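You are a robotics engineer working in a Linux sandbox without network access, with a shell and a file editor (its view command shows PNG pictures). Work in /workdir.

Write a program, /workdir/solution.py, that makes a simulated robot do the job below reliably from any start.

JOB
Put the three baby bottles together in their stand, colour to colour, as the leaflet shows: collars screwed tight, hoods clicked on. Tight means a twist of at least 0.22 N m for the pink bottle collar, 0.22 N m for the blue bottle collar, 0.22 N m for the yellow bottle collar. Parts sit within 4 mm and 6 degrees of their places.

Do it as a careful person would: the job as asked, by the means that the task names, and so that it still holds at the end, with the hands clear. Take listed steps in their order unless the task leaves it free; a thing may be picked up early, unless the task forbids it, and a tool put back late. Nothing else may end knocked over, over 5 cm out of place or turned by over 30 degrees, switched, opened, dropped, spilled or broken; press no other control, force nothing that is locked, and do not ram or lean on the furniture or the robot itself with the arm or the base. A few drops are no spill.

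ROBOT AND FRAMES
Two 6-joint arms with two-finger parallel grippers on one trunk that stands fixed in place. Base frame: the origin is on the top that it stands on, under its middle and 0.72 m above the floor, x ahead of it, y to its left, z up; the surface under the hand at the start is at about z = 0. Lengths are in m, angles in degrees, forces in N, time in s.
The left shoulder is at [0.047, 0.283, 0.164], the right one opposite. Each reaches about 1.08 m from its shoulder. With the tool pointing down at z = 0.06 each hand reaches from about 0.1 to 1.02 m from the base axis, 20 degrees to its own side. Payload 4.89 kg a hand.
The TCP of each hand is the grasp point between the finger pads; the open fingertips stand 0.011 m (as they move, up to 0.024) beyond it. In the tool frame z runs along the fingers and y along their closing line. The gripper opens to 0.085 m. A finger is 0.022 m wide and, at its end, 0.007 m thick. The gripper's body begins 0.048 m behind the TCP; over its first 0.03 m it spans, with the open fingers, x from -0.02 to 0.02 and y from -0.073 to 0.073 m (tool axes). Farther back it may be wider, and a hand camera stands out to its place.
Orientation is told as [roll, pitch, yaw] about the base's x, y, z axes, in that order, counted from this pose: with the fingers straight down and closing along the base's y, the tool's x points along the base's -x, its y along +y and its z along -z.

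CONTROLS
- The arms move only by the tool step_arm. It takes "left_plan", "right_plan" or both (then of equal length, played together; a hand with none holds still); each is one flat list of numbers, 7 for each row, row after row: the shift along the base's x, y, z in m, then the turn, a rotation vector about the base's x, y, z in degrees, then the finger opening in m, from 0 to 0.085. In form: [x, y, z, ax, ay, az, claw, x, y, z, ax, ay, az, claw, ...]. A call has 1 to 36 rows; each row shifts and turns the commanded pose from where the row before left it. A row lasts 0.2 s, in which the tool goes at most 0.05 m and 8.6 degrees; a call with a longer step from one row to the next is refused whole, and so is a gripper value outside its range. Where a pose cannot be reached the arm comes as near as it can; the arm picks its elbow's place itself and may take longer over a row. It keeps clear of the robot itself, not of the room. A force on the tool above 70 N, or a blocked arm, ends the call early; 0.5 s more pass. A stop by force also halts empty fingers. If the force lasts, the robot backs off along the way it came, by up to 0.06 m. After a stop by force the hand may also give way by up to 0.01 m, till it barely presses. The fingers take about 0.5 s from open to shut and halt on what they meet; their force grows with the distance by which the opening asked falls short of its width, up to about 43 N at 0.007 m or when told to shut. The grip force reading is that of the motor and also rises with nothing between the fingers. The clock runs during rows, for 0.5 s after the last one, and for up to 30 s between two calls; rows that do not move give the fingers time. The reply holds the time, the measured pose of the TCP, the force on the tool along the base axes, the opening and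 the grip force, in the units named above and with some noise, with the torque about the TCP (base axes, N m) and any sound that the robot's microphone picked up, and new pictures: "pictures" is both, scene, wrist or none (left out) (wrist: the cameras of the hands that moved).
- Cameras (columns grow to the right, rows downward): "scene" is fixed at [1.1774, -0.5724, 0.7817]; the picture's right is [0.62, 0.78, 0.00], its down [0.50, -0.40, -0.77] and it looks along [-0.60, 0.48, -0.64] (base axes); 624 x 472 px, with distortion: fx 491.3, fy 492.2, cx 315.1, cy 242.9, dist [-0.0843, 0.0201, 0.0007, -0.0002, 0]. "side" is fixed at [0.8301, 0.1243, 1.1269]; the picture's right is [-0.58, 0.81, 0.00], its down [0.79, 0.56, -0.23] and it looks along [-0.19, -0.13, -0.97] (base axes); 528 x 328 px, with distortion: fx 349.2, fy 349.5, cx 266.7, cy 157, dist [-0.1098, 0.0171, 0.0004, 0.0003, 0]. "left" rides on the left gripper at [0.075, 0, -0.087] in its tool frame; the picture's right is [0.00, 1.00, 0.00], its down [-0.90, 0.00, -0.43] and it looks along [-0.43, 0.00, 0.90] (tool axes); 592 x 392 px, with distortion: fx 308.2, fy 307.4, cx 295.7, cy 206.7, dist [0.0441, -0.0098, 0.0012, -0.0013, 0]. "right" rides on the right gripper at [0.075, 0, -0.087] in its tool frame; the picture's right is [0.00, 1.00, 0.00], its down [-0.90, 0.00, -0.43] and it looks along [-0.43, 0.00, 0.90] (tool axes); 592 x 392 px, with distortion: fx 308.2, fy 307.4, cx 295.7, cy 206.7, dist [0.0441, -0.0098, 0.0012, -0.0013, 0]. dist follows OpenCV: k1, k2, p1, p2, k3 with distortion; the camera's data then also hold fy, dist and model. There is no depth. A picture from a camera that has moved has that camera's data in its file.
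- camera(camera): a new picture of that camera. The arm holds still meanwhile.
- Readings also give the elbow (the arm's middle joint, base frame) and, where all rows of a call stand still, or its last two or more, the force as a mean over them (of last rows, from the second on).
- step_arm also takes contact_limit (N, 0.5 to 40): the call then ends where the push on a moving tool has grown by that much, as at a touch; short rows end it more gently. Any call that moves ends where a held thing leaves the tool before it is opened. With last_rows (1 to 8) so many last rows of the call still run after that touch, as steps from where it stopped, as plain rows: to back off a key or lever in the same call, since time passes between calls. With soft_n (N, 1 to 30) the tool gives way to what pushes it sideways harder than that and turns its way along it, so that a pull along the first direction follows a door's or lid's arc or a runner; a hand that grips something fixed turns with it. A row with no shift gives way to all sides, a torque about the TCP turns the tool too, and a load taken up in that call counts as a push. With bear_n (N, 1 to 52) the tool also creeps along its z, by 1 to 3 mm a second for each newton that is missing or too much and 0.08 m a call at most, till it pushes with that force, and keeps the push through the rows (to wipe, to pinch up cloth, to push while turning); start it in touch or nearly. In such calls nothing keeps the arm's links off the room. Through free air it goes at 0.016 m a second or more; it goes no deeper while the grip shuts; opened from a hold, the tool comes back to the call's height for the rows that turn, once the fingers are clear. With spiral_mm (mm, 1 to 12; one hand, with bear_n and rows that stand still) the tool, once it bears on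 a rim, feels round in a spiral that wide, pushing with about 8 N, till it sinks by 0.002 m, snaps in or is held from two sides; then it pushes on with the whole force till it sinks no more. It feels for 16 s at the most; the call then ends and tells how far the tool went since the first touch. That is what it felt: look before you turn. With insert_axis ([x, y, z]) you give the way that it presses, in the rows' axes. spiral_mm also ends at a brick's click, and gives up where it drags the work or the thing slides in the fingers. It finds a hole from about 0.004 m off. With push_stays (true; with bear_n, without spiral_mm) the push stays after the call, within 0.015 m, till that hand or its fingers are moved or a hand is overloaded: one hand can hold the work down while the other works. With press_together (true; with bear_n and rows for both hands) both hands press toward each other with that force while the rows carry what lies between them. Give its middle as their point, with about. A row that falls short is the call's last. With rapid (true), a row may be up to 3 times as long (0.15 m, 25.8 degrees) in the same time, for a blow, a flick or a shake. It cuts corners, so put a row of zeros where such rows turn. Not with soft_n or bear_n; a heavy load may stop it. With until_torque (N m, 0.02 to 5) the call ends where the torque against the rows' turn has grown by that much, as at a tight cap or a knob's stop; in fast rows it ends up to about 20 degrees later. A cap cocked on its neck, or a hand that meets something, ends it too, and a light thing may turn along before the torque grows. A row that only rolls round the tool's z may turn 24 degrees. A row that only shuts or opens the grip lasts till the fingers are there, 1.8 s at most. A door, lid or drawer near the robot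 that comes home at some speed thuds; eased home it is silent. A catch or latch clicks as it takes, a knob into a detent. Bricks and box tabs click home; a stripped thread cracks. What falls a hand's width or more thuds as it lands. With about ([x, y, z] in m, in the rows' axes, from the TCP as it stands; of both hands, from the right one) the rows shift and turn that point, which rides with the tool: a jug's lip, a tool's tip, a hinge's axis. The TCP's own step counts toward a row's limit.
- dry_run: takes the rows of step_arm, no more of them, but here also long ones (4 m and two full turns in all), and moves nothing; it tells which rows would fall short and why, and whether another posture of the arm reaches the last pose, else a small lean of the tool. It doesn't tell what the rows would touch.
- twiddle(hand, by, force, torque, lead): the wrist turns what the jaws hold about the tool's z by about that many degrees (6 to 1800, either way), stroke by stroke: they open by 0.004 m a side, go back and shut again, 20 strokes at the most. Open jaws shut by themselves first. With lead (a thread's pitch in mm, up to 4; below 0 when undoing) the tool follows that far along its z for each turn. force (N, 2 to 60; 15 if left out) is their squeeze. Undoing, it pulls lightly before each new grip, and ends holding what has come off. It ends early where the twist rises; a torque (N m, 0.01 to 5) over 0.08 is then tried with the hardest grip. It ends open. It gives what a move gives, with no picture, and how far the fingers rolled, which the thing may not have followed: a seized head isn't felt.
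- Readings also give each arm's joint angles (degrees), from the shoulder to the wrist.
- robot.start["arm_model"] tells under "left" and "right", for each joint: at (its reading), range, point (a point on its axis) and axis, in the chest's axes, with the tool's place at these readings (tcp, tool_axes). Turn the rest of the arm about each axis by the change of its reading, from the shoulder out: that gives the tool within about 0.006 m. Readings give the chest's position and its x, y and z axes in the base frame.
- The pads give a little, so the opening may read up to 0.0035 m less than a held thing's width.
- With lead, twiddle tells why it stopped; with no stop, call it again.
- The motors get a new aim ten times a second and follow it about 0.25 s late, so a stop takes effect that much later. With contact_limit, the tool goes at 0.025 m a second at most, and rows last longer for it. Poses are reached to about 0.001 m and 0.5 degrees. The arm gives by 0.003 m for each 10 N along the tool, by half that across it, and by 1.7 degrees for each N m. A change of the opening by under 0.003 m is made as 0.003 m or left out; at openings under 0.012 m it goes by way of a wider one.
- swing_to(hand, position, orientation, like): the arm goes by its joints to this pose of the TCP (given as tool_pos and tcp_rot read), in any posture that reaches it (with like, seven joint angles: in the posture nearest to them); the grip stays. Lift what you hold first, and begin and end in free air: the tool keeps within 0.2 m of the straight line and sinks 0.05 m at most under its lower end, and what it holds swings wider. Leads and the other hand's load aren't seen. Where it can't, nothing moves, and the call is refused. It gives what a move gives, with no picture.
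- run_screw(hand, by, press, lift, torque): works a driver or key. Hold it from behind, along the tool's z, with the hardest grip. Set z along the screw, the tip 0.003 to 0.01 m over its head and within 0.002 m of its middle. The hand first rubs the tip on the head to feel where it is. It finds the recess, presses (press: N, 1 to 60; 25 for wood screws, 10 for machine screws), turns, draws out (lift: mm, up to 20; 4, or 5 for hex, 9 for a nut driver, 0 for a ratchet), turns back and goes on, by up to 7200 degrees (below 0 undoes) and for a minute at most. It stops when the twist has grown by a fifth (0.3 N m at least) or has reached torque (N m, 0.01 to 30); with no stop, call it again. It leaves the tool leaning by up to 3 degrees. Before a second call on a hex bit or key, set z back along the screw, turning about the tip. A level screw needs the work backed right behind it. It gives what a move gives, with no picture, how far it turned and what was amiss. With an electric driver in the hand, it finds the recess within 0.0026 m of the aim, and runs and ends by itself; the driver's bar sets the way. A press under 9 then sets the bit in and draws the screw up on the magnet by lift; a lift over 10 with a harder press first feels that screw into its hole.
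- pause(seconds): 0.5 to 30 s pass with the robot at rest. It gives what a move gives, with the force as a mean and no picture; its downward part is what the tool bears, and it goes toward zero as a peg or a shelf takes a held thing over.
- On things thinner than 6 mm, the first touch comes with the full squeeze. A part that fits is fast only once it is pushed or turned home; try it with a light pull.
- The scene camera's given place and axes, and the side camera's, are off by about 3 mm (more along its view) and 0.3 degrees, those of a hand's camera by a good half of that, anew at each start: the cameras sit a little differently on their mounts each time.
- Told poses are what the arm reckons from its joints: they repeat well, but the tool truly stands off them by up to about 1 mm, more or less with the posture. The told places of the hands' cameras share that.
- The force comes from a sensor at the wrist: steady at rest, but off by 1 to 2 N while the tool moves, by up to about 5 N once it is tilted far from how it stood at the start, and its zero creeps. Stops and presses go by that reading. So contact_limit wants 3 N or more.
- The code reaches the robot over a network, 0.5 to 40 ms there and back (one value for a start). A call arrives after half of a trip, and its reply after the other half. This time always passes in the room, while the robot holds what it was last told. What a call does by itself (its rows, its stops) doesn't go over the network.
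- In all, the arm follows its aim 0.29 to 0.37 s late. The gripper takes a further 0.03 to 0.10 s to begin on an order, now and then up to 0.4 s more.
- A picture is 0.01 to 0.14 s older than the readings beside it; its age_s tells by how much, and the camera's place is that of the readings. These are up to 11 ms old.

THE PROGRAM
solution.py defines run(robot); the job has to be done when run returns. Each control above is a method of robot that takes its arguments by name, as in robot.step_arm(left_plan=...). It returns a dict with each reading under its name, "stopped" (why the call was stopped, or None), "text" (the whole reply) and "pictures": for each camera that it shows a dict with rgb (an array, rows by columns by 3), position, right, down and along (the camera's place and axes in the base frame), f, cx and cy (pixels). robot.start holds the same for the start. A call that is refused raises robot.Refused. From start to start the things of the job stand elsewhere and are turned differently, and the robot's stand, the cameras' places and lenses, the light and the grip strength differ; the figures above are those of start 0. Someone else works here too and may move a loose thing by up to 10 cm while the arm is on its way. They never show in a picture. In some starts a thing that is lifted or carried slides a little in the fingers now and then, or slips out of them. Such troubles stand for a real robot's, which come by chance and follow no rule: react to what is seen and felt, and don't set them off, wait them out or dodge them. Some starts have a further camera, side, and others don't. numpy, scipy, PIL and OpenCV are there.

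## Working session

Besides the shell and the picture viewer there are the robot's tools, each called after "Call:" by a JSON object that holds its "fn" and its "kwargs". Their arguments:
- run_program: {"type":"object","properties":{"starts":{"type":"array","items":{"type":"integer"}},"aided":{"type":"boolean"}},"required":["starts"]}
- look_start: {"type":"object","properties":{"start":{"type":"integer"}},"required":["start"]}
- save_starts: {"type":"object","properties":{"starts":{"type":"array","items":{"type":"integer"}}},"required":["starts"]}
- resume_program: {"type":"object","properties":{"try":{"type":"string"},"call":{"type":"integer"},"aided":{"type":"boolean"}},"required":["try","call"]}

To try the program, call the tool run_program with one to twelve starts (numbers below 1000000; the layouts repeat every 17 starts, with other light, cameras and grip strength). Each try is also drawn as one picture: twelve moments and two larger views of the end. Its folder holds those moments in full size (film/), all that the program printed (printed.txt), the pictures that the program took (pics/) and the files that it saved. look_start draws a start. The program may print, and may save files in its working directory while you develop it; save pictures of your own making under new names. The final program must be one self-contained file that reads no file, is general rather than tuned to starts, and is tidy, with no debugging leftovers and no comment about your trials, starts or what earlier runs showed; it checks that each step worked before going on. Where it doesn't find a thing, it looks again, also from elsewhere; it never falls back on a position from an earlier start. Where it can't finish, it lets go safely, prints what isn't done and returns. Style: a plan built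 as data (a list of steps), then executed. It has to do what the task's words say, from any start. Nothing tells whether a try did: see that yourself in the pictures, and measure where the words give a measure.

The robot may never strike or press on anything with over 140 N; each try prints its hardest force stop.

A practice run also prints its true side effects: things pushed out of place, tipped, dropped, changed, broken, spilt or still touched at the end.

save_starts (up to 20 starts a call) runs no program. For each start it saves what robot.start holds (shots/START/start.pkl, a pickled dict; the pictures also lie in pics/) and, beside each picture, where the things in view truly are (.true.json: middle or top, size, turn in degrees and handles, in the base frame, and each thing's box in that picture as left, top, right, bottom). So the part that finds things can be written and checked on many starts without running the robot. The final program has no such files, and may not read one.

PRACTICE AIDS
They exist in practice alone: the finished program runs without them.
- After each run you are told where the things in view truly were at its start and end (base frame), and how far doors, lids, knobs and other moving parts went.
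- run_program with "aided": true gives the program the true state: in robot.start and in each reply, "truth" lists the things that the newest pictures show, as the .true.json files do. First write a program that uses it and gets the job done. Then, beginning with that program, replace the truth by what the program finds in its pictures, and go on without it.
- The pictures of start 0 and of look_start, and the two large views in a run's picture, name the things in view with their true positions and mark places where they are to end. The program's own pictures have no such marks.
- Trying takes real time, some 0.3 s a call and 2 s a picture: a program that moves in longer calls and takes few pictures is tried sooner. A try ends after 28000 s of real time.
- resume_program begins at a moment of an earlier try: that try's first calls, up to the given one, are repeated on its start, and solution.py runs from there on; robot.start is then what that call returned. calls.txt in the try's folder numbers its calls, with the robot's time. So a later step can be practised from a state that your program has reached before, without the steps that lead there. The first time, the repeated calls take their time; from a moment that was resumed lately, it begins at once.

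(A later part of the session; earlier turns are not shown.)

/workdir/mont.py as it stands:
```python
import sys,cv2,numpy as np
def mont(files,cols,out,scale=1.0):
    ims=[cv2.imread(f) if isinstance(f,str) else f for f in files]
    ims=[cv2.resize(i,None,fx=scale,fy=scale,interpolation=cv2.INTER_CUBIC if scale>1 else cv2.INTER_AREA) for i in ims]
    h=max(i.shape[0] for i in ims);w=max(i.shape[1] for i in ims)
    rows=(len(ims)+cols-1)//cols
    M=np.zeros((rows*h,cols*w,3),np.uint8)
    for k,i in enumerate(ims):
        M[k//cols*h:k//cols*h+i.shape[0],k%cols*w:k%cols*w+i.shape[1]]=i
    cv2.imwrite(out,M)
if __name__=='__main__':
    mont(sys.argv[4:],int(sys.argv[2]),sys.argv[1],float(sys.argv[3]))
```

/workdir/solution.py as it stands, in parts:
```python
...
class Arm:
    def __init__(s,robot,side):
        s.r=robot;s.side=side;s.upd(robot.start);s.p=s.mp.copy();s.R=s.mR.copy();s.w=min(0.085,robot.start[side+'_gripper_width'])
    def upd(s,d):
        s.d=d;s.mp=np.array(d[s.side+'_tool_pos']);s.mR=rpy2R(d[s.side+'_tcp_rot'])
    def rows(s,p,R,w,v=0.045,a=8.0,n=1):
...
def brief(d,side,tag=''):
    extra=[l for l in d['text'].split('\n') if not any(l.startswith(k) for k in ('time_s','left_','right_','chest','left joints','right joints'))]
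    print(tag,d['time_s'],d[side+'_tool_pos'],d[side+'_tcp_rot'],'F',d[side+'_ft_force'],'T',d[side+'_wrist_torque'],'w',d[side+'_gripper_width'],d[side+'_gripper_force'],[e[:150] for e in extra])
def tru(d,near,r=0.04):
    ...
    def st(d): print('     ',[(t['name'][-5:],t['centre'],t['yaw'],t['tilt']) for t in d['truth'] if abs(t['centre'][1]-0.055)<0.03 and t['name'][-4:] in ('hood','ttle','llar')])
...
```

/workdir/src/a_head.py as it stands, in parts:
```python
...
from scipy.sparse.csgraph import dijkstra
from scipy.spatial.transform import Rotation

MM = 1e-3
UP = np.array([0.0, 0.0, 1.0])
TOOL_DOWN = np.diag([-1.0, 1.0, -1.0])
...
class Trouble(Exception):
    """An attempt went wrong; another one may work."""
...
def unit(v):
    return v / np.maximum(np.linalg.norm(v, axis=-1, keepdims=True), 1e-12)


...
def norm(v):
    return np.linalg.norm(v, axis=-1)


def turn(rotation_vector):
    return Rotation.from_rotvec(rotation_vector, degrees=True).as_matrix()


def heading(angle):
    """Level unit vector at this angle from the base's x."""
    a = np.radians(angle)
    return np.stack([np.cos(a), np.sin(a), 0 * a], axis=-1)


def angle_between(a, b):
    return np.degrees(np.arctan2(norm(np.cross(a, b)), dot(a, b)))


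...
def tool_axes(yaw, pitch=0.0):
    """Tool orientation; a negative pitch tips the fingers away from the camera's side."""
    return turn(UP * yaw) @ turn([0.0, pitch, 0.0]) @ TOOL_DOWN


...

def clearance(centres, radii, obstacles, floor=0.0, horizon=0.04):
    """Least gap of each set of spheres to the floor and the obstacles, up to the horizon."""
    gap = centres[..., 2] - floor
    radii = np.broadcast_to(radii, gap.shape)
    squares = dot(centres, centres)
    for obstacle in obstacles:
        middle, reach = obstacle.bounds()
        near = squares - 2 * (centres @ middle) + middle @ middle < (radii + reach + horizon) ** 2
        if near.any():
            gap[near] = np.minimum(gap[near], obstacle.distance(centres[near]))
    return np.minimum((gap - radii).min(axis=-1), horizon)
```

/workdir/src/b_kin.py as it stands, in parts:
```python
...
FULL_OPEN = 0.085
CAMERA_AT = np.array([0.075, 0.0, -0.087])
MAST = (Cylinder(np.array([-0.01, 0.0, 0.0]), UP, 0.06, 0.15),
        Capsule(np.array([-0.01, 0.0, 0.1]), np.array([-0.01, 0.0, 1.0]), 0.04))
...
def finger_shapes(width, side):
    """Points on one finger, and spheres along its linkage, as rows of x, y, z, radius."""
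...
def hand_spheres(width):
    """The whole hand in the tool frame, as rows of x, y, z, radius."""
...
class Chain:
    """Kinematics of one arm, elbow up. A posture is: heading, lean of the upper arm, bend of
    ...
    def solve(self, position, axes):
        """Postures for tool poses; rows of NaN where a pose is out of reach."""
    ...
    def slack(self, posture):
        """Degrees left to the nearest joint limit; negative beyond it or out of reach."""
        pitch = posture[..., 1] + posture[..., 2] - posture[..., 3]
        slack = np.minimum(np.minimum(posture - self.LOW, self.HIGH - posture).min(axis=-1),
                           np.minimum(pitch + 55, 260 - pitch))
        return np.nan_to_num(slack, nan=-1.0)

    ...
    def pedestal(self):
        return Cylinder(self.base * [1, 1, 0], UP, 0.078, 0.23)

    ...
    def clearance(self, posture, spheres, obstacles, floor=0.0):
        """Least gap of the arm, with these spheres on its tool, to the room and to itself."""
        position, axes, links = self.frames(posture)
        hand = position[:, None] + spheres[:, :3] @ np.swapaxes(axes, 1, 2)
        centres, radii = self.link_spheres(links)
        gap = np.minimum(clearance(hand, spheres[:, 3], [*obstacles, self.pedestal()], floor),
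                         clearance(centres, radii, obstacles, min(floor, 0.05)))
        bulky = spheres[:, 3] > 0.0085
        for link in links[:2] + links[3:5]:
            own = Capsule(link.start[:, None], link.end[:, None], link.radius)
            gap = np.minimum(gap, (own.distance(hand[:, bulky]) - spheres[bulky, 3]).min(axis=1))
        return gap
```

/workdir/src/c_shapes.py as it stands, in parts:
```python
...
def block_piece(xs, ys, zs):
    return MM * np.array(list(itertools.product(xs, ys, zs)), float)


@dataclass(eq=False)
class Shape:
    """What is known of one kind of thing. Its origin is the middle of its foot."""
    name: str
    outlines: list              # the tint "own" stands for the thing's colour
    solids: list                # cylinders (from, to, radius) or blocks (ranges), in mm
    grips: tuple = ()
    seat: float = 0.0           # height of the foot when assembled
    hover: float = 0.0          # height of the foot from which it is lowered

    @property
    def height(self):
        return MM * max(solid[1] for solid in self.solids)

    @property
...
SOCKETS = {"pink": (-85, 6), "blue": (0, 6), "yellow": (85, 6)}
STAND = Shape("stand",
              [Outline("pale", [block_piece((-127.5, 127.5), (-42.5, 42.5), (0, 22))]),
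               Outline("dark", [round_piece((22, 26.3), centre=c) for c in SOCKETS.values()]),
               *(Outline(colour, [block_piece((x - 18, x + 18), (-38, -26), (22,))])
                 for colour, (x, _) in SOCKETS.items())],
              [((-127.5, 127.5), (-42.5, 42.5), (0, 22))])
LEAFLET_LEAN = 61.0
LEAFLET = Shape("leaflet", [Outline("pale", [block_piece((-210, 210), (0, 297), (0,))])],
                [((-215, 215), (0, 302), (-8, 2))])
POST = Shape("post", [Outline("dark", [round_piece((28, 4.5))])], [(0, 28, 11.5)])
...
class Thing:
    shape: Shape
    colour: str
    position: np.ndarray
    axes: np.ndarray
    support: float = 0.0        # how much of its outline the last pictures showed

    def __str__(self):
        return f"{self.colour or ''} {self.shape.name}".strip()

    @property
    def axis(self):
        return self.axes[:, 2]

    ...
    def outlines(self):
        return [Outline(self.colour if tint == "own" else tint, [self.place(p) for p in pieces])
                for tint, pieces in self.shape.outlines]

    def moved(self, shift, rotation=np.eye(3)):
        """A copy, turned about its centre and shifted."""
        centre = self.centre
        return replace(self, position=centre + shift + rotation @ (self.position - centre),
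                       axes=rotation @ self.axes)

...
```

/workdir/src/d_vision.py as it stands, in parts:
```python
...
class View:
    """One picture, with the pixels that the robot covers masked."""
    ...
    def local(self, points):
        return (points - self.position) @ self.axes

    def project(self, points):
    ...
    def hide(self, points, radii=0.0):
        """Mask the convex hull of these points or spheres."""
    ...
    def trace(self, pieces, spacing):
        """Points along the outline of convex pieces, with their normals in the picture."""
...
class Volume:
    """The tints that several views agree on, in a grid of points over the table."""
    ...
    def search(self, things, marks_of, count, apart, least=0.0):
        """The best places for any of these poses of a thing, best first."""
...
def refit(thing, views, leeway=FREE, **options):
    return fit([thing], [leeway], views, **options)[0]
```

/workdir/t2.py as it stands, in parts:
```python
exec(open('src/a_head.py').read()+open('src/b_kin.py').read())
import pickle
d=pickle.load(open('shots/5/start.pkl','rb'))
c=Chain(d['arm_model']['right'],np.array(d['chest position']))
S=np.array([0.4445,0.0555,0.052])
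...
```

```bash
cd /workdir && python3 - <<'E'
import re
s=open('src/a_head.py').read()
s=s.replace('''def clearance(centres''','''@dataclass
class Spheres:
    centres: np.ndarray
    radii: np.ndarray

    def bounds(self):
        middle = self.centres.mean(axis=0)
        return middle, np.max(norm(self.centres - middle) + self.radii)

    def distance(self, points):
        return (cdist(points, self.centres) - self.radii).min(axis=1)


def clearance(centres''')
s=s.replace('from scipy.spatial.transform','from scipy.spatial.distance import cdist\nfrom scipy.spatial.transform')
open('src/a_head.py','w').write(s)
s=open('src/b_kin.py').read()
s=s.replace('min(floor, 0.05)','np.minimum(floor, 0.05)')
open('src/b_kin.py','w').write(s)
s=open('src/c_shapes.py').read()
s=s.replace("[((-215, 215), (0, 302), (-8, 2))])","[((-215, 215), (0, 302), (-8, 2)), ((-200, 200), (0, 120), (-110, 0))])")
s=s.replace('''    def moved(self''','''    def carried(self, position, axes):
        """A copy of a thing that is given in a frame with this pose."""
        return replace(self, position=position + axes @ self.position, axes=axes @ self.axes)

    def seen_from(self, position, axes):
        """A copy that is given in a frame with this pose."""
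        return self.carried(-position @ axes, axes.T)

    def moved(self''')
s+='''
    def spheres(self):
        """A round part as rows of x, y, z, radius."""
        rows = []
        for low, high, radius in MM * np.array(self.shape.solids):
            size = min(radius, max((high - low) / 2, 0.003))
            ring = (radius - size) * heading(np.arange(0, 360, 30.0 if radius > size else 360))
            for height in np.linspace(low + size, high - size, int((high - low) / size)):
                rows += [(*point, 1.05 * size) for point in self.place(ring + height * UP)]
        return np.array(rows)
'''
open('src/c_shapes.py','w').write(s)
E
cat > src/e_arm.py <<'E'

# ---------------------------------------------------------------------------- moving an arm

CRUISE = 0.115          # away from its ends a way keeps above all that can stand on the table
MARGIN = 0.015          # least gap to obstacles on the way
JOINT_COST = np.array([1.0, 1.0, 0.7, 0.5, 0.5, 0.35])
JOINT_REACH = np.radians([0.9, 0.8, 0.6, 0.35, 0.3, 0.12])
AIM = np.array([-0.24, 0.0, 0.97])     # a line of sight that passes well clear of the fingers


class Arm:
    """One arm: its last readings, what it holds, and its moves."""

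    def __init__(self, robot, side, things):
        self.robot, self.side, self.things = robot, side, things
        self.chain = Chain(robot.start["arm_model"][side], np.array(robot.start["chest position"]))
        self.other = None
        self.home = None
        self.mount = np.zeros(6)
        self.opening = FULL_OPEN
        self.held = None        # in the tool's frame
        self.random = np.random.default_rng(0)
        self.read(robot.start)

    def read(self, reply):
        def reading(name):
            return np.array(reply[f"{self.side}_{name}"])

        self.position = reading("tool_pos")
        self.axes = (Rotation.from_euler("xyz", reading("tcp_rot"), degrees=True).as_matrix()
                     @ TOOL_DOWN)
        self.force, self.torque = reading("ft_force"), reading("wrist_torque")
        self.width = float(np.clip(reading("gripper_width"), 0, FULL_OPEN))
        self.posture = self.chain.solve(self.position, self.axes)

    def load(self):
        """What it holds, in the base frame."""
        return self.held.carried(self.position, self.axes)

    def spheres(self):
        hand = hand_spheres(self.width)
        return hand if self.held is None else np.vstack([hand, self.held.spheres()])

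    def body(self, posture=None, spheres=None):
        """This arm as obstacles for the other one."""
        position, axes, links = self.chain.frames(self.posture if posture is None else posture)
        spheres = self.spheres() if spheres is None else spheres
        return [*links, self.chain.pedestal(),
                Spheres(position + spheres[:, :3] @ axes.T, spheres[:, 3])]

    def fixtures(self, without=()):
        return [*MAST, *(solid for thing in self.things if thing not in without
                         for solid in thing.obstacles())]

    def obstacles(self, without=()):
        return self.fixtures(without) + self.other.body()

    def gaps(self, postures, spheres, obstacles, floor=0.0):
        """Clearance of each posture; -1 where it is out of reach."""
        gaps = np.full(postures.shape[:-1], -1.0)
        valid = self.chain.slack(postures) > 0
        if valid.any():
            gaps[valid] = self.chain.clearance(postures[valid], spheres, obstacles, floor)
        return gaps

    # ---- rows

    def run(self, steps, still=0, **options):
        """Play steps of shift and turn; returns the last reply."""
        steps = np.vstack([np.reshape(steps, (-1, 6)), np.zeros((still, 6))])
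        rows = np.column_stack([steps, np.full(len(steps), self.opening)])
        for first in range(0, len(rows), 36):
            reply = self.robot.step_arm(
                **{f"{self.side}_plan": rows[first:first + 36].ravel().tolist()}, **options)
            self.read(reply)
            self.other.read(reply)
            if reply["stopped"]:
                break
        return reply

    def shift(self, shift=(0, 0, 0), spin=(0, 0, 0), pace=0.03, spin_pace=7.0, **options):
        """Move by this much, in a straight line and in rows of at most the pace."""
        count = int(max(norm(np.array(shift)) / pace, norm(np.array(spin)) / spin_pace)) + 1
        return self.run(np.tile(np.append(shift, spin) / count, (count, 1)), **options)

    def move(self, position, axes, **options):
        spin = Rotation.from_matrix(axes @ self.axes.T).as_rotvec(degrees=True)
        return self.shift(position - self.position, spin, **options)

    def set_opening(self, opening):
        self.opening = opening
        return self.run([], still=2)

    # ---- ways through the room

    def route(self, goal):
        """Postures to pass on a free way to the goal, or None."""
        spheres, obstacles = self.spheres(), self.obstacles()
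        ends = np.array([self.posture, goal])
        places, frames, _ = self.chain.frames(ends)
        end_gaps = self.chain.clearance(ends, spheres, obstacles)

        def free(a, b):
            postures = np.linspace(a, b, int(np.abs(a - b) @ JOINT_REACH / 0.02) + 2)
            away = norm(self.chain.frames(postures)[0][:, None, :2] - places[:, :2]).min(axis=1)
            floor = np.clip(1.5 * (away[:, None] - 0.04), 0, CRUISE)
            gone = np.abs(postures[:, None] - ends) @ JOINT_REACH
            needed = np.minimum(MARGIN, (end_gaps - 0.002 + 0.02 * gone).min(axis=1))
            return (self.chain.clearance(postures, spheres, obstacles, floor) >= needed).all()

        if free(*ends):
            return ends
        lifted = [self.chain.solve(place + lift * UP - back * frame[:, 2]
                                   - inward * unit(place - self.chain.base), frame)
                  for place, frame in zip(places, frames) for lift in (0, 0.08, 0.16, 0.26)
                  for back, inward in ((0, 0), (0.08, 0), (0, 0.1))]
        spots = self.random.uniform([0.1, -0.55, 0.28], [0.7, 0.55, 0.6], (120, 3))
        wrists = self.random.uniform([-180, -35], [180, 35], (120, 2))
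        extra = np.vstack([lifted, self.chain.solve(spots, np.array([tool_axes(*w)
                                                                     for w in wrists]))])
        extra = np.vstack([extra, *(np.hstack([extra[:24, :3], np.tile(end[3:], (24, 1))])
                                    for end in ends)])
        nodes = np.vstack([ends, extra[self.gaps(extra, spheres, obstacles) > MARGIN]])
        costs = cdist(nodes * JOINT_COST, nodes * JOINT_COST) + 5
        checked = set()
        for _ in range(300):
            lengths, before = dijkstra(costs, indices=1, return_predecessors=True)
            if np.isinf(lengths[0]):
                break
            way = [0]
            while way[-1] != 1:
                way.append(before[way[-1]])
            for a, b in zip(way, way[1:]):
                if (a, b) not in checked and not free(nodes[a], nodes[b]):
                    costs[a, b] = costs[b, a] = np.inf
                    break
                checked.add((a, b))
            else:
                return nodes[way]
        return None

    def follow(self, way):
        steps = []
        for a, b in zip(way, way[1:]):
            for count in itertools.count(2):
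                places, frames, _ = self.chain.frames(np.linspace(a, b, count))
                shifts = np.diff(places, axis=0)
                spins = Rotation.from_matrix(frames[1:] @ np.swapaxes(frames[:-1], 1, 2)) \
                    .as_rotvec(degrees=True)
                if norm(shifts).max() < 0.045 and norm(spins).max() < 8.3:
                    break
            steps.append(np.hstack([shifts, spins]))
        reply = self.run(np.vstack(steps), still=1)
        if reply["stopped"] or norm(self.position - places[-1]) > 0.006:
            raise Trouble(f"the {self.side} arm did not arrive: {reply['stopped']}")

    def travel(self, *goals):
        """Go to the first of these postures to which there is a way."""
        for goal in goals:
            way = self.route(goal)
            if way is not None:
                return self.follow(way)
        raise Trouble(f"the {self.side} arm finds no free way")

    def park(self):
        if np.abs(self.posture - self.home).max() > 2:
            self.travel(self.home)

    # ---- looking

    def view(self, picture, mount):
        view = View(picture, mount)
        view.screens = [thing.obstacles()[0] for thing in self.things if thing.shape is LEAFLET]
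        for arm in (self, self.other):
            *links, pedestal, _ = arm.body()
            for link in links[:-1 if mount is arm.mount else None]:
                view.hide(np.linspace(link.start, link.end, 8), link.radius)
            view.hide(np.linspace(pedestal.foot, pedestal.foot + 0.15 * UP, 3), pedestal.radius)
            shapes = [shape for side in (-1, 1) for shape in finger_shapes(arm.width, side)]
            bulk = hand_spheres(arm.width)[sum(map(len, shapes)):]
            for shape in shapes + ([] if mount is arm.mount else [bulk[:-4], *bulk[-4:, None]]):
                view.hide(arm.position + shape[:, :3] @ arm.axes.T, shape[:, 3])
        return view

    def picture(self):
        return self.view(self.robot.camera(camera=self.side)["pictures"][self.side], self.mount)

    def lookouts(self, target, distance, tilt, unlike=(), without=()):
        """Postures, best first, from which the camera sees the target from about this distance
        and tilt from the vertical, and from other sides than the given views."""
        frames = np.array([tool_axes(yaw, pitch) for yaw in range(0, 360, 15)
                           for pitch in (-50, -35, -20, -5, 14, 30, 45, 60, 75)] * 3)
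        distances = distance * np.repeat([1, 1.2, 1.45], len(frames) // 3)
        sights = frames @ unit(AIM)
        eyes = target - distances[:, None] * sights
        postures = self.chain.solve(eyes - frames @ CAMERA_AT, frames)
        costs = (norm((postures - self.posture) * JOINT_COST) + 400 * (distances / distance - 1)
                 + 4 * np.abs(angle_between(sights, -UP) - tilt))
        for view in unlike:
            apart = angle_between(sights, unit(target - view.position))
            costs += 6 * np.maximum(min(1.5 * tilt, 60) - apart, 0)
        lines = np.linspace(eyes, target - 0.04 * sights, 12, axis=1)
        good = ((self.gaps(postures, self.spheres(), self.obstacles(), CRUISE - MARGIN)
                 > MARGIN + 0.005) & (clearance(lines, 0.0, self.obstacles(without)) > 0.015))
        return postures[good][np.argsort(costs[good])], np.sort(costs[good])

    def look(self, *where, **how):
        self.travel(*self.lookouts(*where, **how)[0][:4])
        return self.picture()
E
cat > src/f_find.py <<'E'

# ---------------------------------------------------------------------------- finding things

def grid_points(xs, ys, z):
    return block_piece(xs, ys, (z,))


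def find_leaflet(views):
    inside = grid_points(np.linspace(-190, 190, 8), np.linspace(20, 280, 6), 0)
    outside = np.vstack([grid_points((-240, 240), np.linspace(20, 280, 6), 0),
                         grid_points(np.linspace(-190, 190, 8), (-25, 325), 0)])
    poses = [Thing(LEAFLET, "", np.zeros(3), turn(yaw * UP) @ turn([LEAFLET_LEAN, 0, 0]))
             for yaw in range(0, 360, 5)]
    volume = Volume(views, 0.01, np.arange(-0.02, 0.3, 0.02), (-0.3, -0.9), (1.0, 0.9))
    guesses = volume.search(poses, lambda pose: [("pale", 1, pose.place(inside)),
                                                 ("pale", -1, pose.place(outside))], 3, 0.05, 0.15)
    fits = [refit(guess, views, LEVEL, reaches=(0.03, 0.02, 0.012, 0.008, 0.005))
            for guess in guesses]
    return max(zip(guesses, fits), key=lambda pair: pair[0].support + pair[1].support,
               default=(None, None))[1]


def find_stand(views):
    inside = grid_points((-120, -45, 45, 120), (-30, 0, 30), 22)
    outside = grid_points(np.linspace(-120, 120, 6), (-58, 58), 22)

    def marks(pose):
        return [("pale", 1, pose.place(inside)), ("pale", -1, pose.place(outside)),
                *((colour, 0.5, pose.place(np.vstack([grid_points((x - 8, x + 8), (y,), 5),
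                                                      grid_points((x - 10, x + 10), (-32,), 22)])))
                  for colour, (x, y) in SOCKETS.items())]

    poses = [Thing(STAND, "", np.zeros(3), turn(yaw * UP)) for yaw in range(0, 360, 4)]
    guesses = Volume(views, 0.005, (0.005, 0.022)).search(poses, marks, 1, 0.05, 0.8)
    return refit(guesses[0], views, LEVEL, reaches=(0.012, 0.008, 0.005, 0.003)) if guesses else None
E
cat > build.py <<'E'
"""build.py [tail files...] -> solution.py ; with dev tail the robot's replies are logged"""
import sys,glob
def source(extra=()):
    return '\n'.join(open(f).read() for f in sorted(glob.glob('/workdir/src/*.py'))+list(extra))
if __name__=='__main__':
    open('/workdir/solution.py','w').write(source(sys.argv[1:]))
E
cat > t3.py <<'E'
import build,pickle,time,sys,json
exec(build.source())
from mont import mont
class R: pass
def draw(view,things,col=(0,255,0)):
    im=np.clip(view.rgb,0,255).astype(np.uint8)[...,::-1].copy()
    im[view.hidden>0]=im[view.hidden>0]//2+np.array([60,0,0],np.uint8)
    for t in things:
        if t is None: continue
        for o in t.outlines():
            for p in view.project(view.trace(o.pieces,2.5)[0]): cv2.circle(im,tuple(np.round(p).astype(int)),1,col,-1)
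    return im
ims=[]
for n in map(int,sys.argv[1:]):
    r=R();r.start=pickle.load(open(f'shots/{n}/start.pkl','rb'))
    things=[];L,Rr=Arm(r,'left',things),Arm(r,'right',things);L.other,Rr.other=Rr,L
    views=[L.view(p,{'left':L.mount,'right':Rr.mount}.get(k,np.zeros(6))) for k,p in r.start['pictures'].items() if k!='side']
    t=time.time();lf=find_leaflet(views);t1=time.time();st=find_stand(views)
    tr=[x for x in json.load(open(f'shots/{n}/pics/000_scene.true.json'))['things'] if 'stand' in x['name']]
    print(n,round(t1-t,1),round(time.time()-t1,1),lf and (lf.position.round(3),round(np.degrees(np.arctan2(lf.axes[1,0],lf.axes[0,0]))),round(lf.support,2)),st and (st.position.round(3),round(st.support,2)),tr and tr[0]['centre'])
    ims+=[draw(v,[lf,st]) for v in views]
mont(ims[:6],3,'v/m.png',0.85)
E
python3 t3.py 0 11 1 2 3 4 5 6 7 8 9 10 12 13 14 15 16 28 30
```

```text
0 0.5 0.4 (array([ 0.212,  0.652, -0.   ]), -57, np.float64(0.21)) (array([0.473, 0.016, 0.001]), np.float64(0.82)) [0.473, 0.02, 0.011]
11 0.4 0.4 (array([0.353, 0.32 , 0.002]), 46, np.float64(0.64)) (array([0.376, 0.062, 0.001]), np.float64(0.89)) [0.377, 0.061, 0.011]
1 0.4 0.4 (array([0.917, 0.713, 0.   ]), 100, np.float64(0.22)) (array([ 0.462, -0.016,  0.002]), np.float64(0.88)) [0.464, -0.016, 0.011]
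2 0.4 0.4 (array([0.286, 0.01 , 0.   ]), 85, np.float64(0.54)) (array([ 0.467,  0.026, -0.   ]), np.float64(0.73)) [0.471, 0.027, 0.011]
3 0.4 0.4 (array([0.961, 0.734, 0.   ]), 101, np.float64(0.25)) (array([ 0.468, -0.03 ,  0.002]), np.float64(0.65)) [0.471, -0.029, 0.011]
4 0.4 0.4 (array([ 0.945,  0.708, -0.   ]), 102, np.float64(0.22)) (array([ 0.423, -0.119,  0.002]), np.float64(0.79)) [0.424, -0.12, 0.011]
5 0.4 0.4 (array([ 0.368, -0.163, -0.   ]), 34, np.float64(0.17)) (array([ 0.439, -0.032, -0.   ]), np.float64(0.75)) [0.439, -0.03, 0.011]
6 0.4 0.4 (array([ 0.224,  0.287, -0.   ]), -179, np.float64(0.27)) (array([ 0.439,  0.003, -0.001]), np.float64(0.9)) [0.44, 0.005, 0.011]
7 0.4 0.4 (array([0.323, 0.768, 0.   ]), 123, np.float64(0.25)) (array([0.442, 0.025, 0.   ]), np.float64(0.8)) [0.443, 0.026, 0.011]
8 0.4 0.4 (array([0.964, 0.708, 0.   ]), 101, np.float64(0.27)) (array([ 0.473, -0.02 , -0.   ]), np.float64(0.87)) [0.473, -0.02, 0.011]
9 0.4 0.4 (array([0.298, 0.106, 0.   ]), 92, np.float64(0.69)) (array([ 0.469, -0.102,  0.001]), np.float64(0.85)) [0.471, -0.101, 0.011]
10 0.4 0.4 (array([0.293, 0.778, 0.   ]), 122, np.float64(0.31)) (array([ 0.462, -0.015, -0.   ]), np.float64(0.82)) [0.464, -0.015, 0.011]
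12 0.5 0.4 (array([0.309, 0.09 , 0.   ]), 85, np.float64(0.33)) (array([ 0.472, -0.021,  0.   ]), np.float64(0.9)) [0.473, -0.02, 0.011]
13 0.4 0.4 (array([0.35 , 0.292, 0.001]), 42, np.float64(0.5)) (array([0.39 , 0.073, 0.004]), np.float64(0.9)) [0.391, 0.076, 0.011]
14 0.5 0.4 (array([ 0.955, -0.363, -0.   ]), 90, np.float64(0.25)) (array([ 0.473, -0.025,  0.002]), np.float64(0.69)) [0.475, -0.023, 0.011]
15 0.4 0.4 (array([0.182, 0.274, 0.   ]), -162, np.float64(0.2)) (array([ 0.471, -0.076, -0.001]), np.float64(0.88)) [0.471, -0.075, 0.011]
16 0.4 0.4 (array([0.326, 0.198, 0.   ]), 85, np.float64(0.42)) (array([ 0.44 ,  0.078, -0.001]), np.float64(0.43)) [0.428, 0.078, 0.011]
28 0.4 0.4 (array([0.351, 0.321, 0.   ]), 46, np.float64(0.58)) (array([0.377, 0.06 , 0.001]), np.float64(0.88)) [0.377, 0.061, 0.011]
30 0.4 0.4 (array([0.348, 0.294, 0.   ]), 42, np.float64(0.53)) (array([0.391, 0.073, 0.003]), np.float64(0.91)) [0.391, 0.076, 0.011]
```

View /workdir/v/m.png

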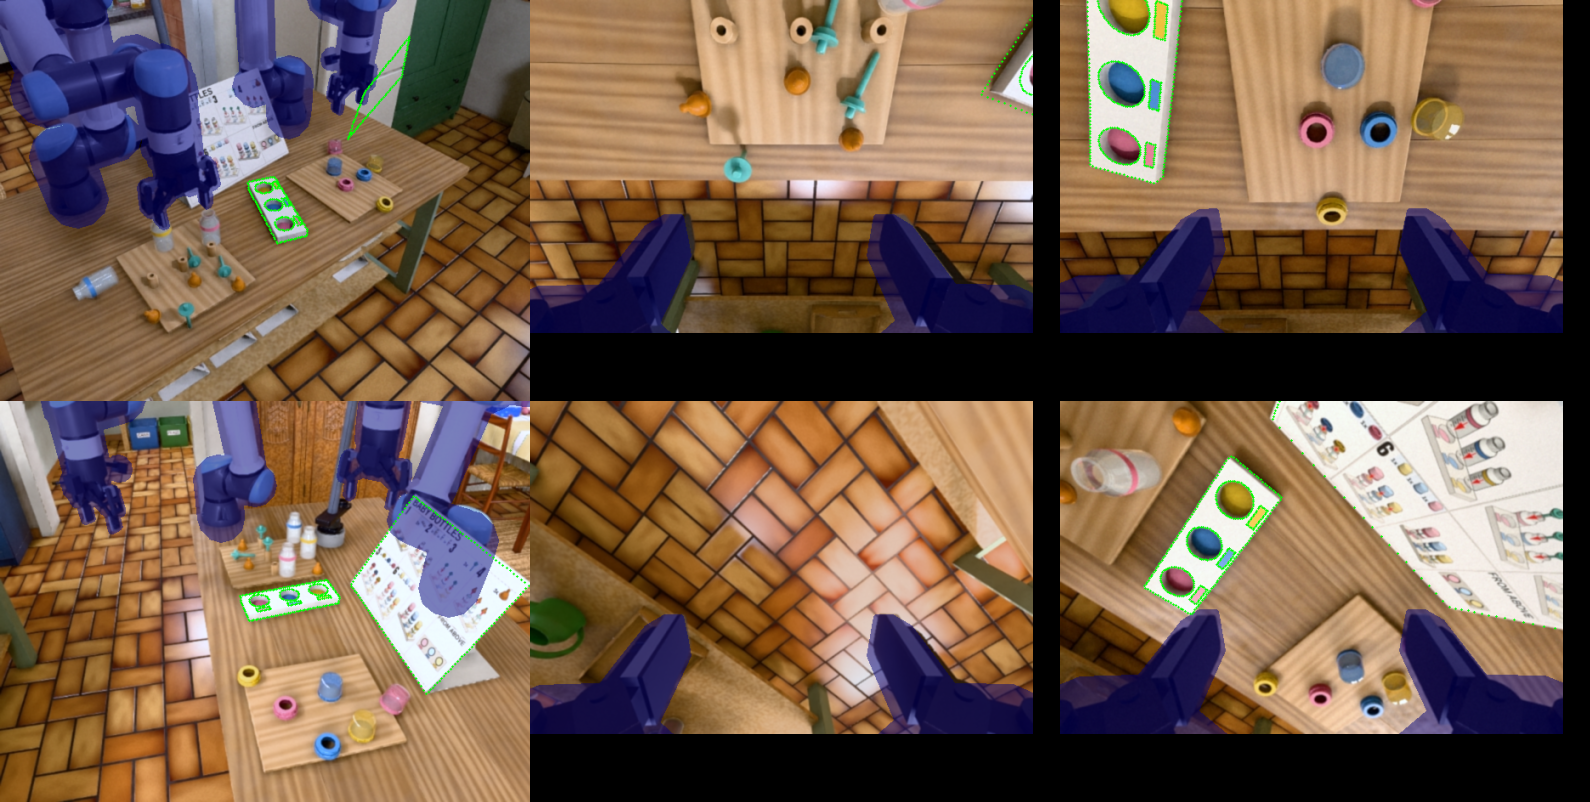

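```bash
cd /workdir && cat > dev_log.py <<'E'

import pickle as _pickle, traceback as _tb
class _Logged:
    def __init__(s,robot):
        s._r=robot;s.start=robot.start;s.Refused=robot.Refused;s.calls=[('start',{},s._strip(robot.start))]
    def _strip(s,d):
        d=dict(d);d['pictures']={k:{a:b for a,b in p.items() if a!='rgb'} for k,p in d.get('pictures',{}).items()};return d
    def __getattr__(s,name):
        def call(**kw):
            d=getattr(s._r,name)(**kw);s.calls.append((name,kw,s._strip(d)));return d
        return call
_run=run
def run(robot):
    log=_Logged(robot)
    try: _run(log)
    except Exception: _tb.print_exc()
    finally: _pickle.dump(log.calls,open('log.pkl','wb'))
E
cat > dev_survey.py <<'E'
def run(robot):
    things=[];L,Rr=arms=Arm(robot,'left',things),Arm(robot,'right',things);L.other,Rr.other=Rr,L
    mounts={a.side:a.mount for a in arms}
    views=[L.view(p,mounts.get(k,np.zeros(6))) for k,p in robot.start['pictures'].items()]
    for a in arms:
        head,lean,*_,spin=a.posture
        lean=min(lean,0)
        a.follow([a.posture,np.array([head,lean,65-lean,25,90,spin])])
    views+=[a.picture() for a in arms]+[L.view(robot.camera(camera='scene')['pictures']['scene'],np.zeros(6))]
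    lf=find_leaflet(views);things.append(lf)
    st=find_stand(views);things.append(st)
    print(lf.position,lf.support,st.position,st.support)
    for a,s in zip(arms,(1,-1)):
        homes=np.array([[s*h,l,b,0,90,0] for h in (50,70,30,90) for l,b in((-15,95),(-30,110))],float)
        g=a.gaps(homes,a.spheres(),a.fixtures());a.home=homes[np.argmax(g-0.001*np.arange(len(g)))];print(a.home,g.round(3))
    for a,s in zip(arms,(1,-1)):
        a.other.park()
        mine=[]
        for k in range(4):
            mine.append(a.look(st.centre,0.28,30,unlike=mine,without=[st]))
        st2=refit(st,mine,LEVEL,calibrate=True,reaches=(0.01,0.006,0.004,0.003,0.002,0.0015));print(a.side,(a.mount*[1e3,1e3,1e3,1,1,1]).round(2),st2.position.round(4),st2.support)
        for x,y in ((0.62,0.18),(0.62,0.42),(0.38,0.42),(0.15,0.15)):
            try: a.look(np.array([x,s*y,0.02]),0.38,8)
            except Trouble as e: print(x,s*y,e)
E
python3 build.py dev_survey.py dev_log.py
```

```text
(no output)
```

Call:
{"fn": "run_program", "kwargs": {"starts": [0,11], "aided": true}}

```text
start 0: the program ran to its end; ended at 32 s after 20 calls; force stops 0; side effects: none; picture: runs/015_start0/film.png
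truly, at the start (base frame, m): bottle stand middle [0.473, 0.02, 0.011], turned 161.0 degrees; pink feeding bottle middle [0.473, -0.199, 0.059], turned -100.0 degrees; vent tube middle [0.661, -0.378, 0.04], turned 15.0 degrees; bottle teat middle [0.594, -0.436, 0.023], turned 162.0 degrees; blue feeding bottle middle [0.437, -0.5, 0.024], turned -177.0 degrees; vent tube middle [0.57, -0.228, 0.021], turned 71.0 degrees; bottle teat middle [0.565, -0.306, 0.027], turned 126.0 degrees; yellow feeding bottle middle [0.413, -0.305, 0.059], turned 90.0 degrees; vent tube middle [0.496, -0.272, 0.021], turned 77.0 degrees; bottle teat middle [0.64, -0.231, 0.027], turned 108.0 degrees; pink bottle collar middle [0.529, 0.252, 0.02], turned 41.0 degrees; pink bottle hood middle [0.36, 0.375, 0.027], turned 87.0 degrees; blue bottle collar middle [0.529, 0.336, 0.02], turned -175.0 degrees; blue bottle hood middle [0.449, 0.282, 0.031], turned 180.0 degrees; yellow bottle collar middle [0.662, 0.277, 0.016], turned 39.0 degrees; yellow bottle hood middle [0.513, 0.409, 0.026], turned 167.0 degrees
truly, at the end (base frame, m): bottle stand middle [0.473, 0.02, 0.011], turned 161.0 degrees; pink feeding bottle middle [0.473, -0.199, 0.059], turned -100.0 degrees; vent tube middle [0.661, -0.378, 0.04], turned 15.0 degrees; bottle teat middle [0.594, -0.436, 0.023], turned 162.0 degrees; blue feeding bottle middle [0.437, -0.5, 0.024], turned -177.0 degrees; vent tube middle [0.57, -0.228, 0.021], turned 71.0 degrees; bottle teat middle [0.565, -0.306, 0.027], turned 126.0 degrees; yellow feeding bottle middle [0.413, -0.305, 0.059], turned 90.0 degrees; vent tube middle [0.496, -0.272, 0.021], turned 77.0 degrees; bottle teat middle [0.64, -0.231, 0.027], turned 108.0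 degrees; pink bottle collar middle [0.529, 0.252, 0.02], turned 41.0 degrees; pink bottle hood middle [0.36, 0.375, 0.027], turned 87.0 degrees; blue bottle collar middle [0.529, 0.336, 0.02], turned -175.0 degrees; blue bottle hood middle [0.449, 0.282, 0.031], turned 180.0 degrees; yellow bottle collar middle [0.662, 0.277, 0.016], turned 39.0 degrees; yellow bottle hood middle [0.513, 0.409, 0.026], turned 167.0 degrees
[0.28485383 0.03748196 0.00115283] 0.32540349906256405 [0.4732828  0.01816928 0.00401049] 0.6699032156309072
[ 70. -15.  95.   0.  90.   0.] [ 0.016 -0.002  0.04   0.038 -0.016 -0.016  0.04   0.04 ]
[-50. -15.  95.   0.  90.   0.] [0.04 0.04 0.04 0.04 0.04 0.04 0.04 0.04]
left [1.97 2.6  1.17 0.06 0.15 0.07] [0.4728 0.0198 0.0039] 0.9624221539439005
0.15 0.15 the left arm finds no free way
Traceback (most recent call last):
  File "solution.py", line 995, in run
    try: _run(log)
         ~~~~^^^^^
  File "solution.py", line 972, in run
    a.other.park()
    ~~~~~~~~~~~~^^
  File "solution.py", line 876, in park
    self.travel(self.home)
    ~~~~~~~~~~~^^^^^^^^^^^
  File "solution.py", line 872, in travel
    raise Trouble(f"the {self.side} arm finds no free way")
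<run_path>.Trouble: the left arm finds no free way

start 11: the program ran to its end; ended at 64 s after 37 calls; force stops 0; side effects: none; picture: runs/015_start11/film.png
truly, at the start (base frame, m): bottle stand middle [0.377, 0.061, 0.011], turned 140.0 degrees; pink feeding bottle middle [0.269, -0.011, 0.059], turned -68.0 degrees; vent tube middle [0.177, -0.162, 0.05], turned 47.0 degrees; bottle teat middle [0.217, -0.21, 0.027], turned 178.0 degrees; blue feeding bottle middle [0.082, -0.094, 0.059], turned -135.0 degrees; vent tube middle [0.233, -0.102, 0.05], turned 47.0 degrees; bottle teat middle [0.3, -0.128, 0.027], turned -161.0 degrees; yellow feeding bottle middle [0.144, -0.008, 0.059], turned -142.0 degrees; vent tube middle [0.265, -0.173, 0.021], turned 49.0 degrees; bottle teat middle [0.212, 0.061, 0.027], turned 14.0 degrees; pink bottle collar middle [0.702, 0.238, 0.02], turned 45.0 degrees; pink bottle hood middle [0.571, 0.42, 0.028], turned 170.0 degrees; blue bottle collar middle [0.736, 0.349, 0.02], turned -113.0 degrees; blue bottle hood middle [0.614, 0.294, 0.031], turned -149.0 degrees; yellow bottle collar middle [0.671, 0.128, 0.02], turned -37.0 degrees; yellow bottle hood middle [0.668, 0.388, 0.031], turned 45.0 degrees
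truly, at the end (base frame, m): bottle stand middle [0.377, 0.061, 0.011], turned 140.0 degrees; pink feeding bottle middle [0.269, -0.011, 0.059], turned -68.0 degrees; vent tube middle [0.177, -0.162, 0.05], turned 47.0 degrees; bottle teat middle [0.217, -0.21, 0.027], turned 178.0 degrees; blue feeding bottle middle [0.082, -0.094, 0.059], turned -135.0 degrees; vent tube middle [0.233, -0.102, 0.05], turned 47.0 degrees; bottle teat middle [0.3, -0.128, 0.027], turned -161.0 degrees; yellow feeding bottle middle [0.144, -0.008, 0.059], turned -142.0 degrees; vent tube middle [0.265, -0.173, 0.021], turned 49.0 degrees; bottle teat middle [0.212, 0.061, 0.027], turned 14.0 degrees; pink bottle collar middle [0.702, 0.238, 0.02], turned 45.0 degrees; pink bottle hood middle [0.571, 0.42, 0.028], turned 170.0 degrees; blue bottle collar middle [0.736, 0.349, 0.02], turned -113.0 degrees; blue bottle hood middle [0.614, 0.294, 0.031], turned -149.0 degrees; yellow bottle collar middle [0.671, 0.128, 0.02], turned -37.0 degrees; yellow bottle hood middle [0.668, 0.388, 0.031], turned 45.0 degrees
[0.35241243 0.31864538 0.00258241] 0.6908210469152612 [0.37573461 0.06213651 0.00156189] 0.8466508451744009
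[ 30. -30. 110.   0.  90.   0.] [-0.053 -0.05  -0.049 -0.052 -0.042 -0.04  -0.039 -0.052]
[-50. -15.  95.   0.  90.   0.] [0.04 0.04 0.04 0.04 0.04 0.04 0.04 0.04]
left [-0.11  2.1   0.93  0.12  0.08  0.09] [0.3764 0.0617 0.0015] 0.8742864047147672
0.38 0.42 the left arm finds no free way
right [-1.1   2.85  0.59 -0.03  0.01  0.09] [3.768e-01 6.190e-02 2.000e-04] 0.8425679591561936
```

```bash
cd /workdir && cat > dev.py <<'E'
"""dev helpers: exec'd source + replay of logged runs"""
import build,pickle,time,sys,json,glob,os
exec(compile(build.source(),'src','exec'))
from mont import mont
np.set_printoptions(precision=4,suppress=True,linewidth=160)
def rundir(r): return r if os.path.isdir(r) else sorted(glob.glob(f'/workdir/runs/{r}*'))[-1]
def load_log(r):
    d=rundir(r);calls=pickle.load(open(d+'/log.pkl','rb'))
    files={}
    for f in sorted(glob.glob(d+'/pics/*.png'),key=lambda f:int(os.path.basename(f).split('_')[0])): files.setdefault(f[:-4].split('_')[-1],[]).append(f)
    for c in calls:
        for k,p in c[2]['pictures'].items(): p['file']=files[k].pop(0)
    return calls
def withrgb(d):
    d=dict(d);d['pictures']={k:dict(p,rgb=cv2.imread(p['file'])[...,::-1].copy()) for k,p in d['pictures'].items()};return d
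class End(BaseException): pass
class Replay:
    class Refused(Exception): pass
    def __init__(s,r,stop=10**9): s.calls=load_log(r);s.start=withrgb(s.calls[0][2]);s.i=0;s.stop=stop
    def __getattr__(s,name):
        def call(**kw):
            s.i+=1
            if s.i>=min(len(s.calls),s.stop): raise End('end of log')
            n,k,d=s.calls[s.i]
            if n!=name or set(k)!=set(kw): raise End(f'diverged at {s.i}: {name}{list(kw)} vs {n}{list(k)}')
            return withrgb(d)
        return call
def arms_of(start,things):
    class R: pass
    r=R();r.start=start
    L,Rr=Arm(r,'left',things),Arm(r,'right',things);L.other,Rr.other=Rr,L
    return L,Rr
def views_of(r,things=None,upto=10**9):
    calls=load_log(r);L,Rr=arms_of(calls[0][2],[] if things is None else things);out=[]
    for i,(n,kw,d) in enumerate(calls[:upto]):
        if 'left_tool_pos' in d: L.read(d);Rr.read(d)
        for k,p in withrgb(d)['pictures'].items():
            v=L.view(p,{'left':L.mount,'right':Rr.mount}.get(k,np.zeros(6)));v.name=k;v.call=i;v.file=p['file'];out.append(v)
    return out,L,Rr
def truth(n):
    out={}
    for f in glob.glob(f'/workdir/shots/{n%17}/pics/*.true.json'):
        for t in json.load(open(f))['things']: out[t['name'],tuple(t['centre'])]=t
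    return list(out.values())
def draw(view,things,col=(0,255,0),scale=1,mask=True):
    im=np.clip(view.rgb,0,255).astype(np.uint8)[...,::-1].copy()
    if mask: im[view.hidden>0]=im[view.hidden>0]//2+np.array([60,0,0],np.uint8)
    if scale!=1: im=cv2.resize(im,None,fx=scale,fy=scale,interpolation=cv2.INTER_CUBIC)
    for t in things:
        if t is None: continue
        for o in t.outlines():
            for p in view.project(view.trace(o.pieces,2.5)[0]):
                x,y=np.round((p+0.5)*scale-0.5).astype(int);im[max(y,0):max(y+1+(scale>2),0),max(x,0):max(x+1+(scale>2),0)]=col
    return im
def crop(view,things,at,size=0.07,px=300,**kw):
    c=view.project(at);h=size*view.focal[0]/view.local(at)[2];sc=px/(2*h)
    M=np.array([[sc,0,px/2-sc*c[0]],[0,sc,px/2-sc*c[1]]])
    im=np.clip(view.rgb,0,255).astype(np.uint8)[...,::-1].copy();im[view.hidden>0]=im[view.hidden>0]//2+np.array([60,0,0],np.uint8)
    im=cv2.warpAffine(im,M,(px,px),flags=cv2.INTER_CUBIC)
    for t,col in zip(things,[(0,255,0),(255,0,255),(0,0,255)]*9):
        for o in t.outlines():
            for p in view.project(view.trace(o.pieces,2.5)[0]):
                x,y=np.round(M@[*p,1]).astype(int);im[max(y,0):max(y+1,0),max(x,0):max(x+2,0)]=col
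    return im
E
cat > t4.py <<'E'
from dev import *
vs,L,Rr=views_of('015_start0')
print([(v.name,v.call) for v in vs])
lf=find_leaflet(vs[:7]);st=find_stand(vs[:7])
L.things+=[lf,st]
print(L.posture,L.chain.clearance(L.posture[None],L.spheres(),L.obstacles()))
mont([draw(v,[lf,st]) for v in vs[3:9]],3,'v/m.png',0.85)
E
python3 t4.py
```

```text
[('scene', 0), ('right', 0), ('left', 0), ('side', 0), ('left', 3), ('right', 4), ('scene', 5), ('left', 8), ('left', 10), ('left', 12), ('left', 14), ('left', 16), ('left', 18), ('left', 20)]
[-10.037   -0.8051 101.5419  20.0303  67.46    45.7384] [0.036]
```

View /workdir/v/m.png

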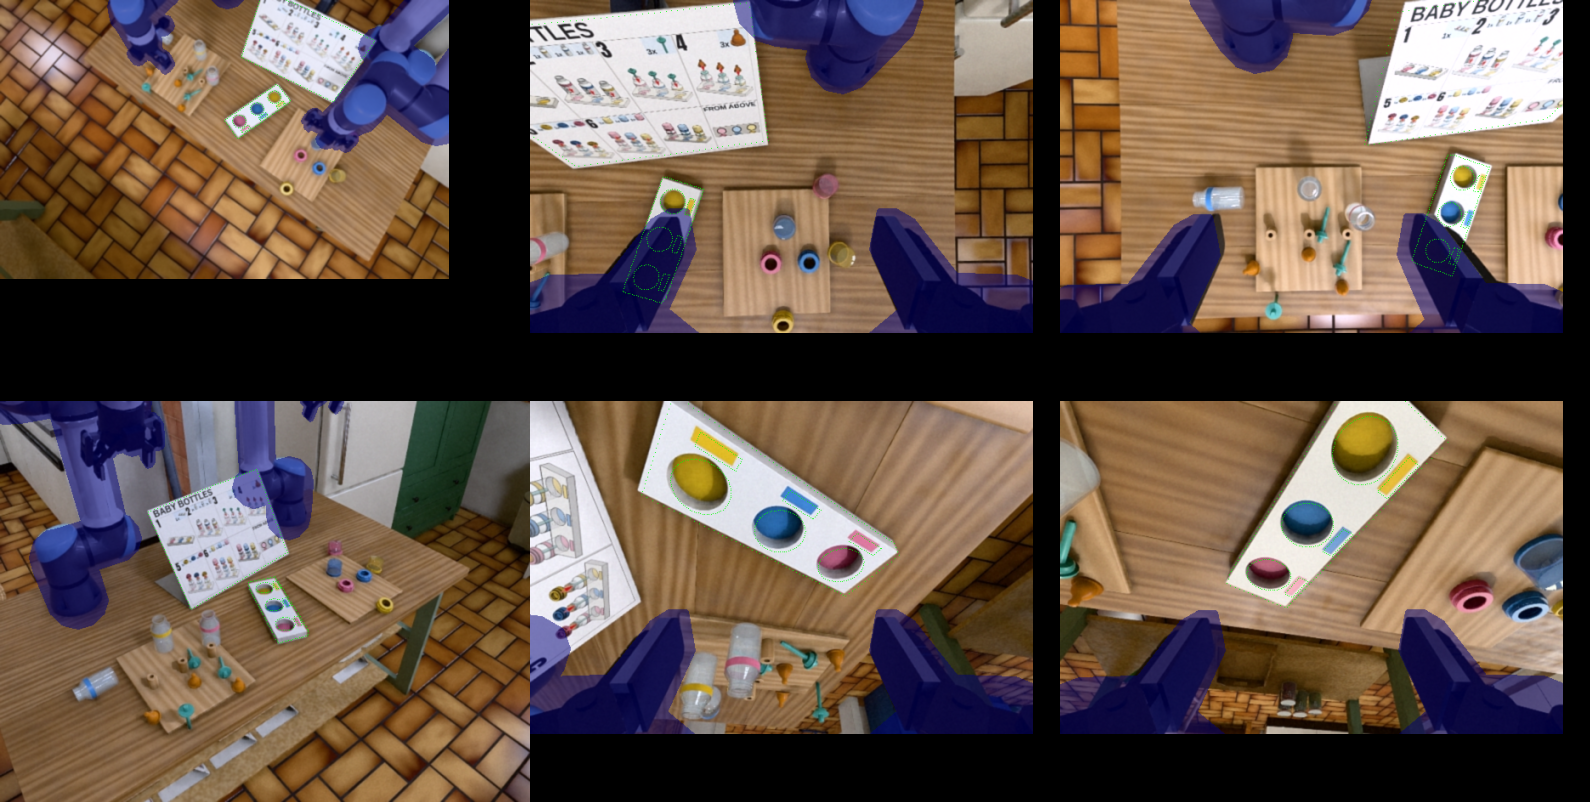

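```bash
cd /workdir && cat > t4.py <<'E'
from dev import *
ims=[]
for r in ('015_start0','015_start11'):
    vs,L,Rr=views_of(r)
    lf=find_leaflet(vs[:7])
    l2=refit(lf,vs[:7],Leeway((.03,.03,.01,5,5,15)),reaches=(0.03,0.02,0.012,0.008,0.005))
    for l in (lf,l2): print(l.position,angle_between(l.axis,UP),l.support)
    ims+=[crop(v,[lf,l2],lf.centre,0.3,500) for v in (vs[3],vs[4],vs[6])]
mont(ims,3,'v/m.png',1)
E
python3 t4.py
```

```text
[0.2849 0.0375 0.0012] 60.944690699652014 0.32540349906256405
[0.2919 0.037  0.0043] 57.33883547124671 0.566025380234283
[0.3524 0.3186 0.0026] 60.89435482128066 0.6908210469152612
[0.3523 0.3169 0.0065] 58.71180007057201 0.7523966779028144
```

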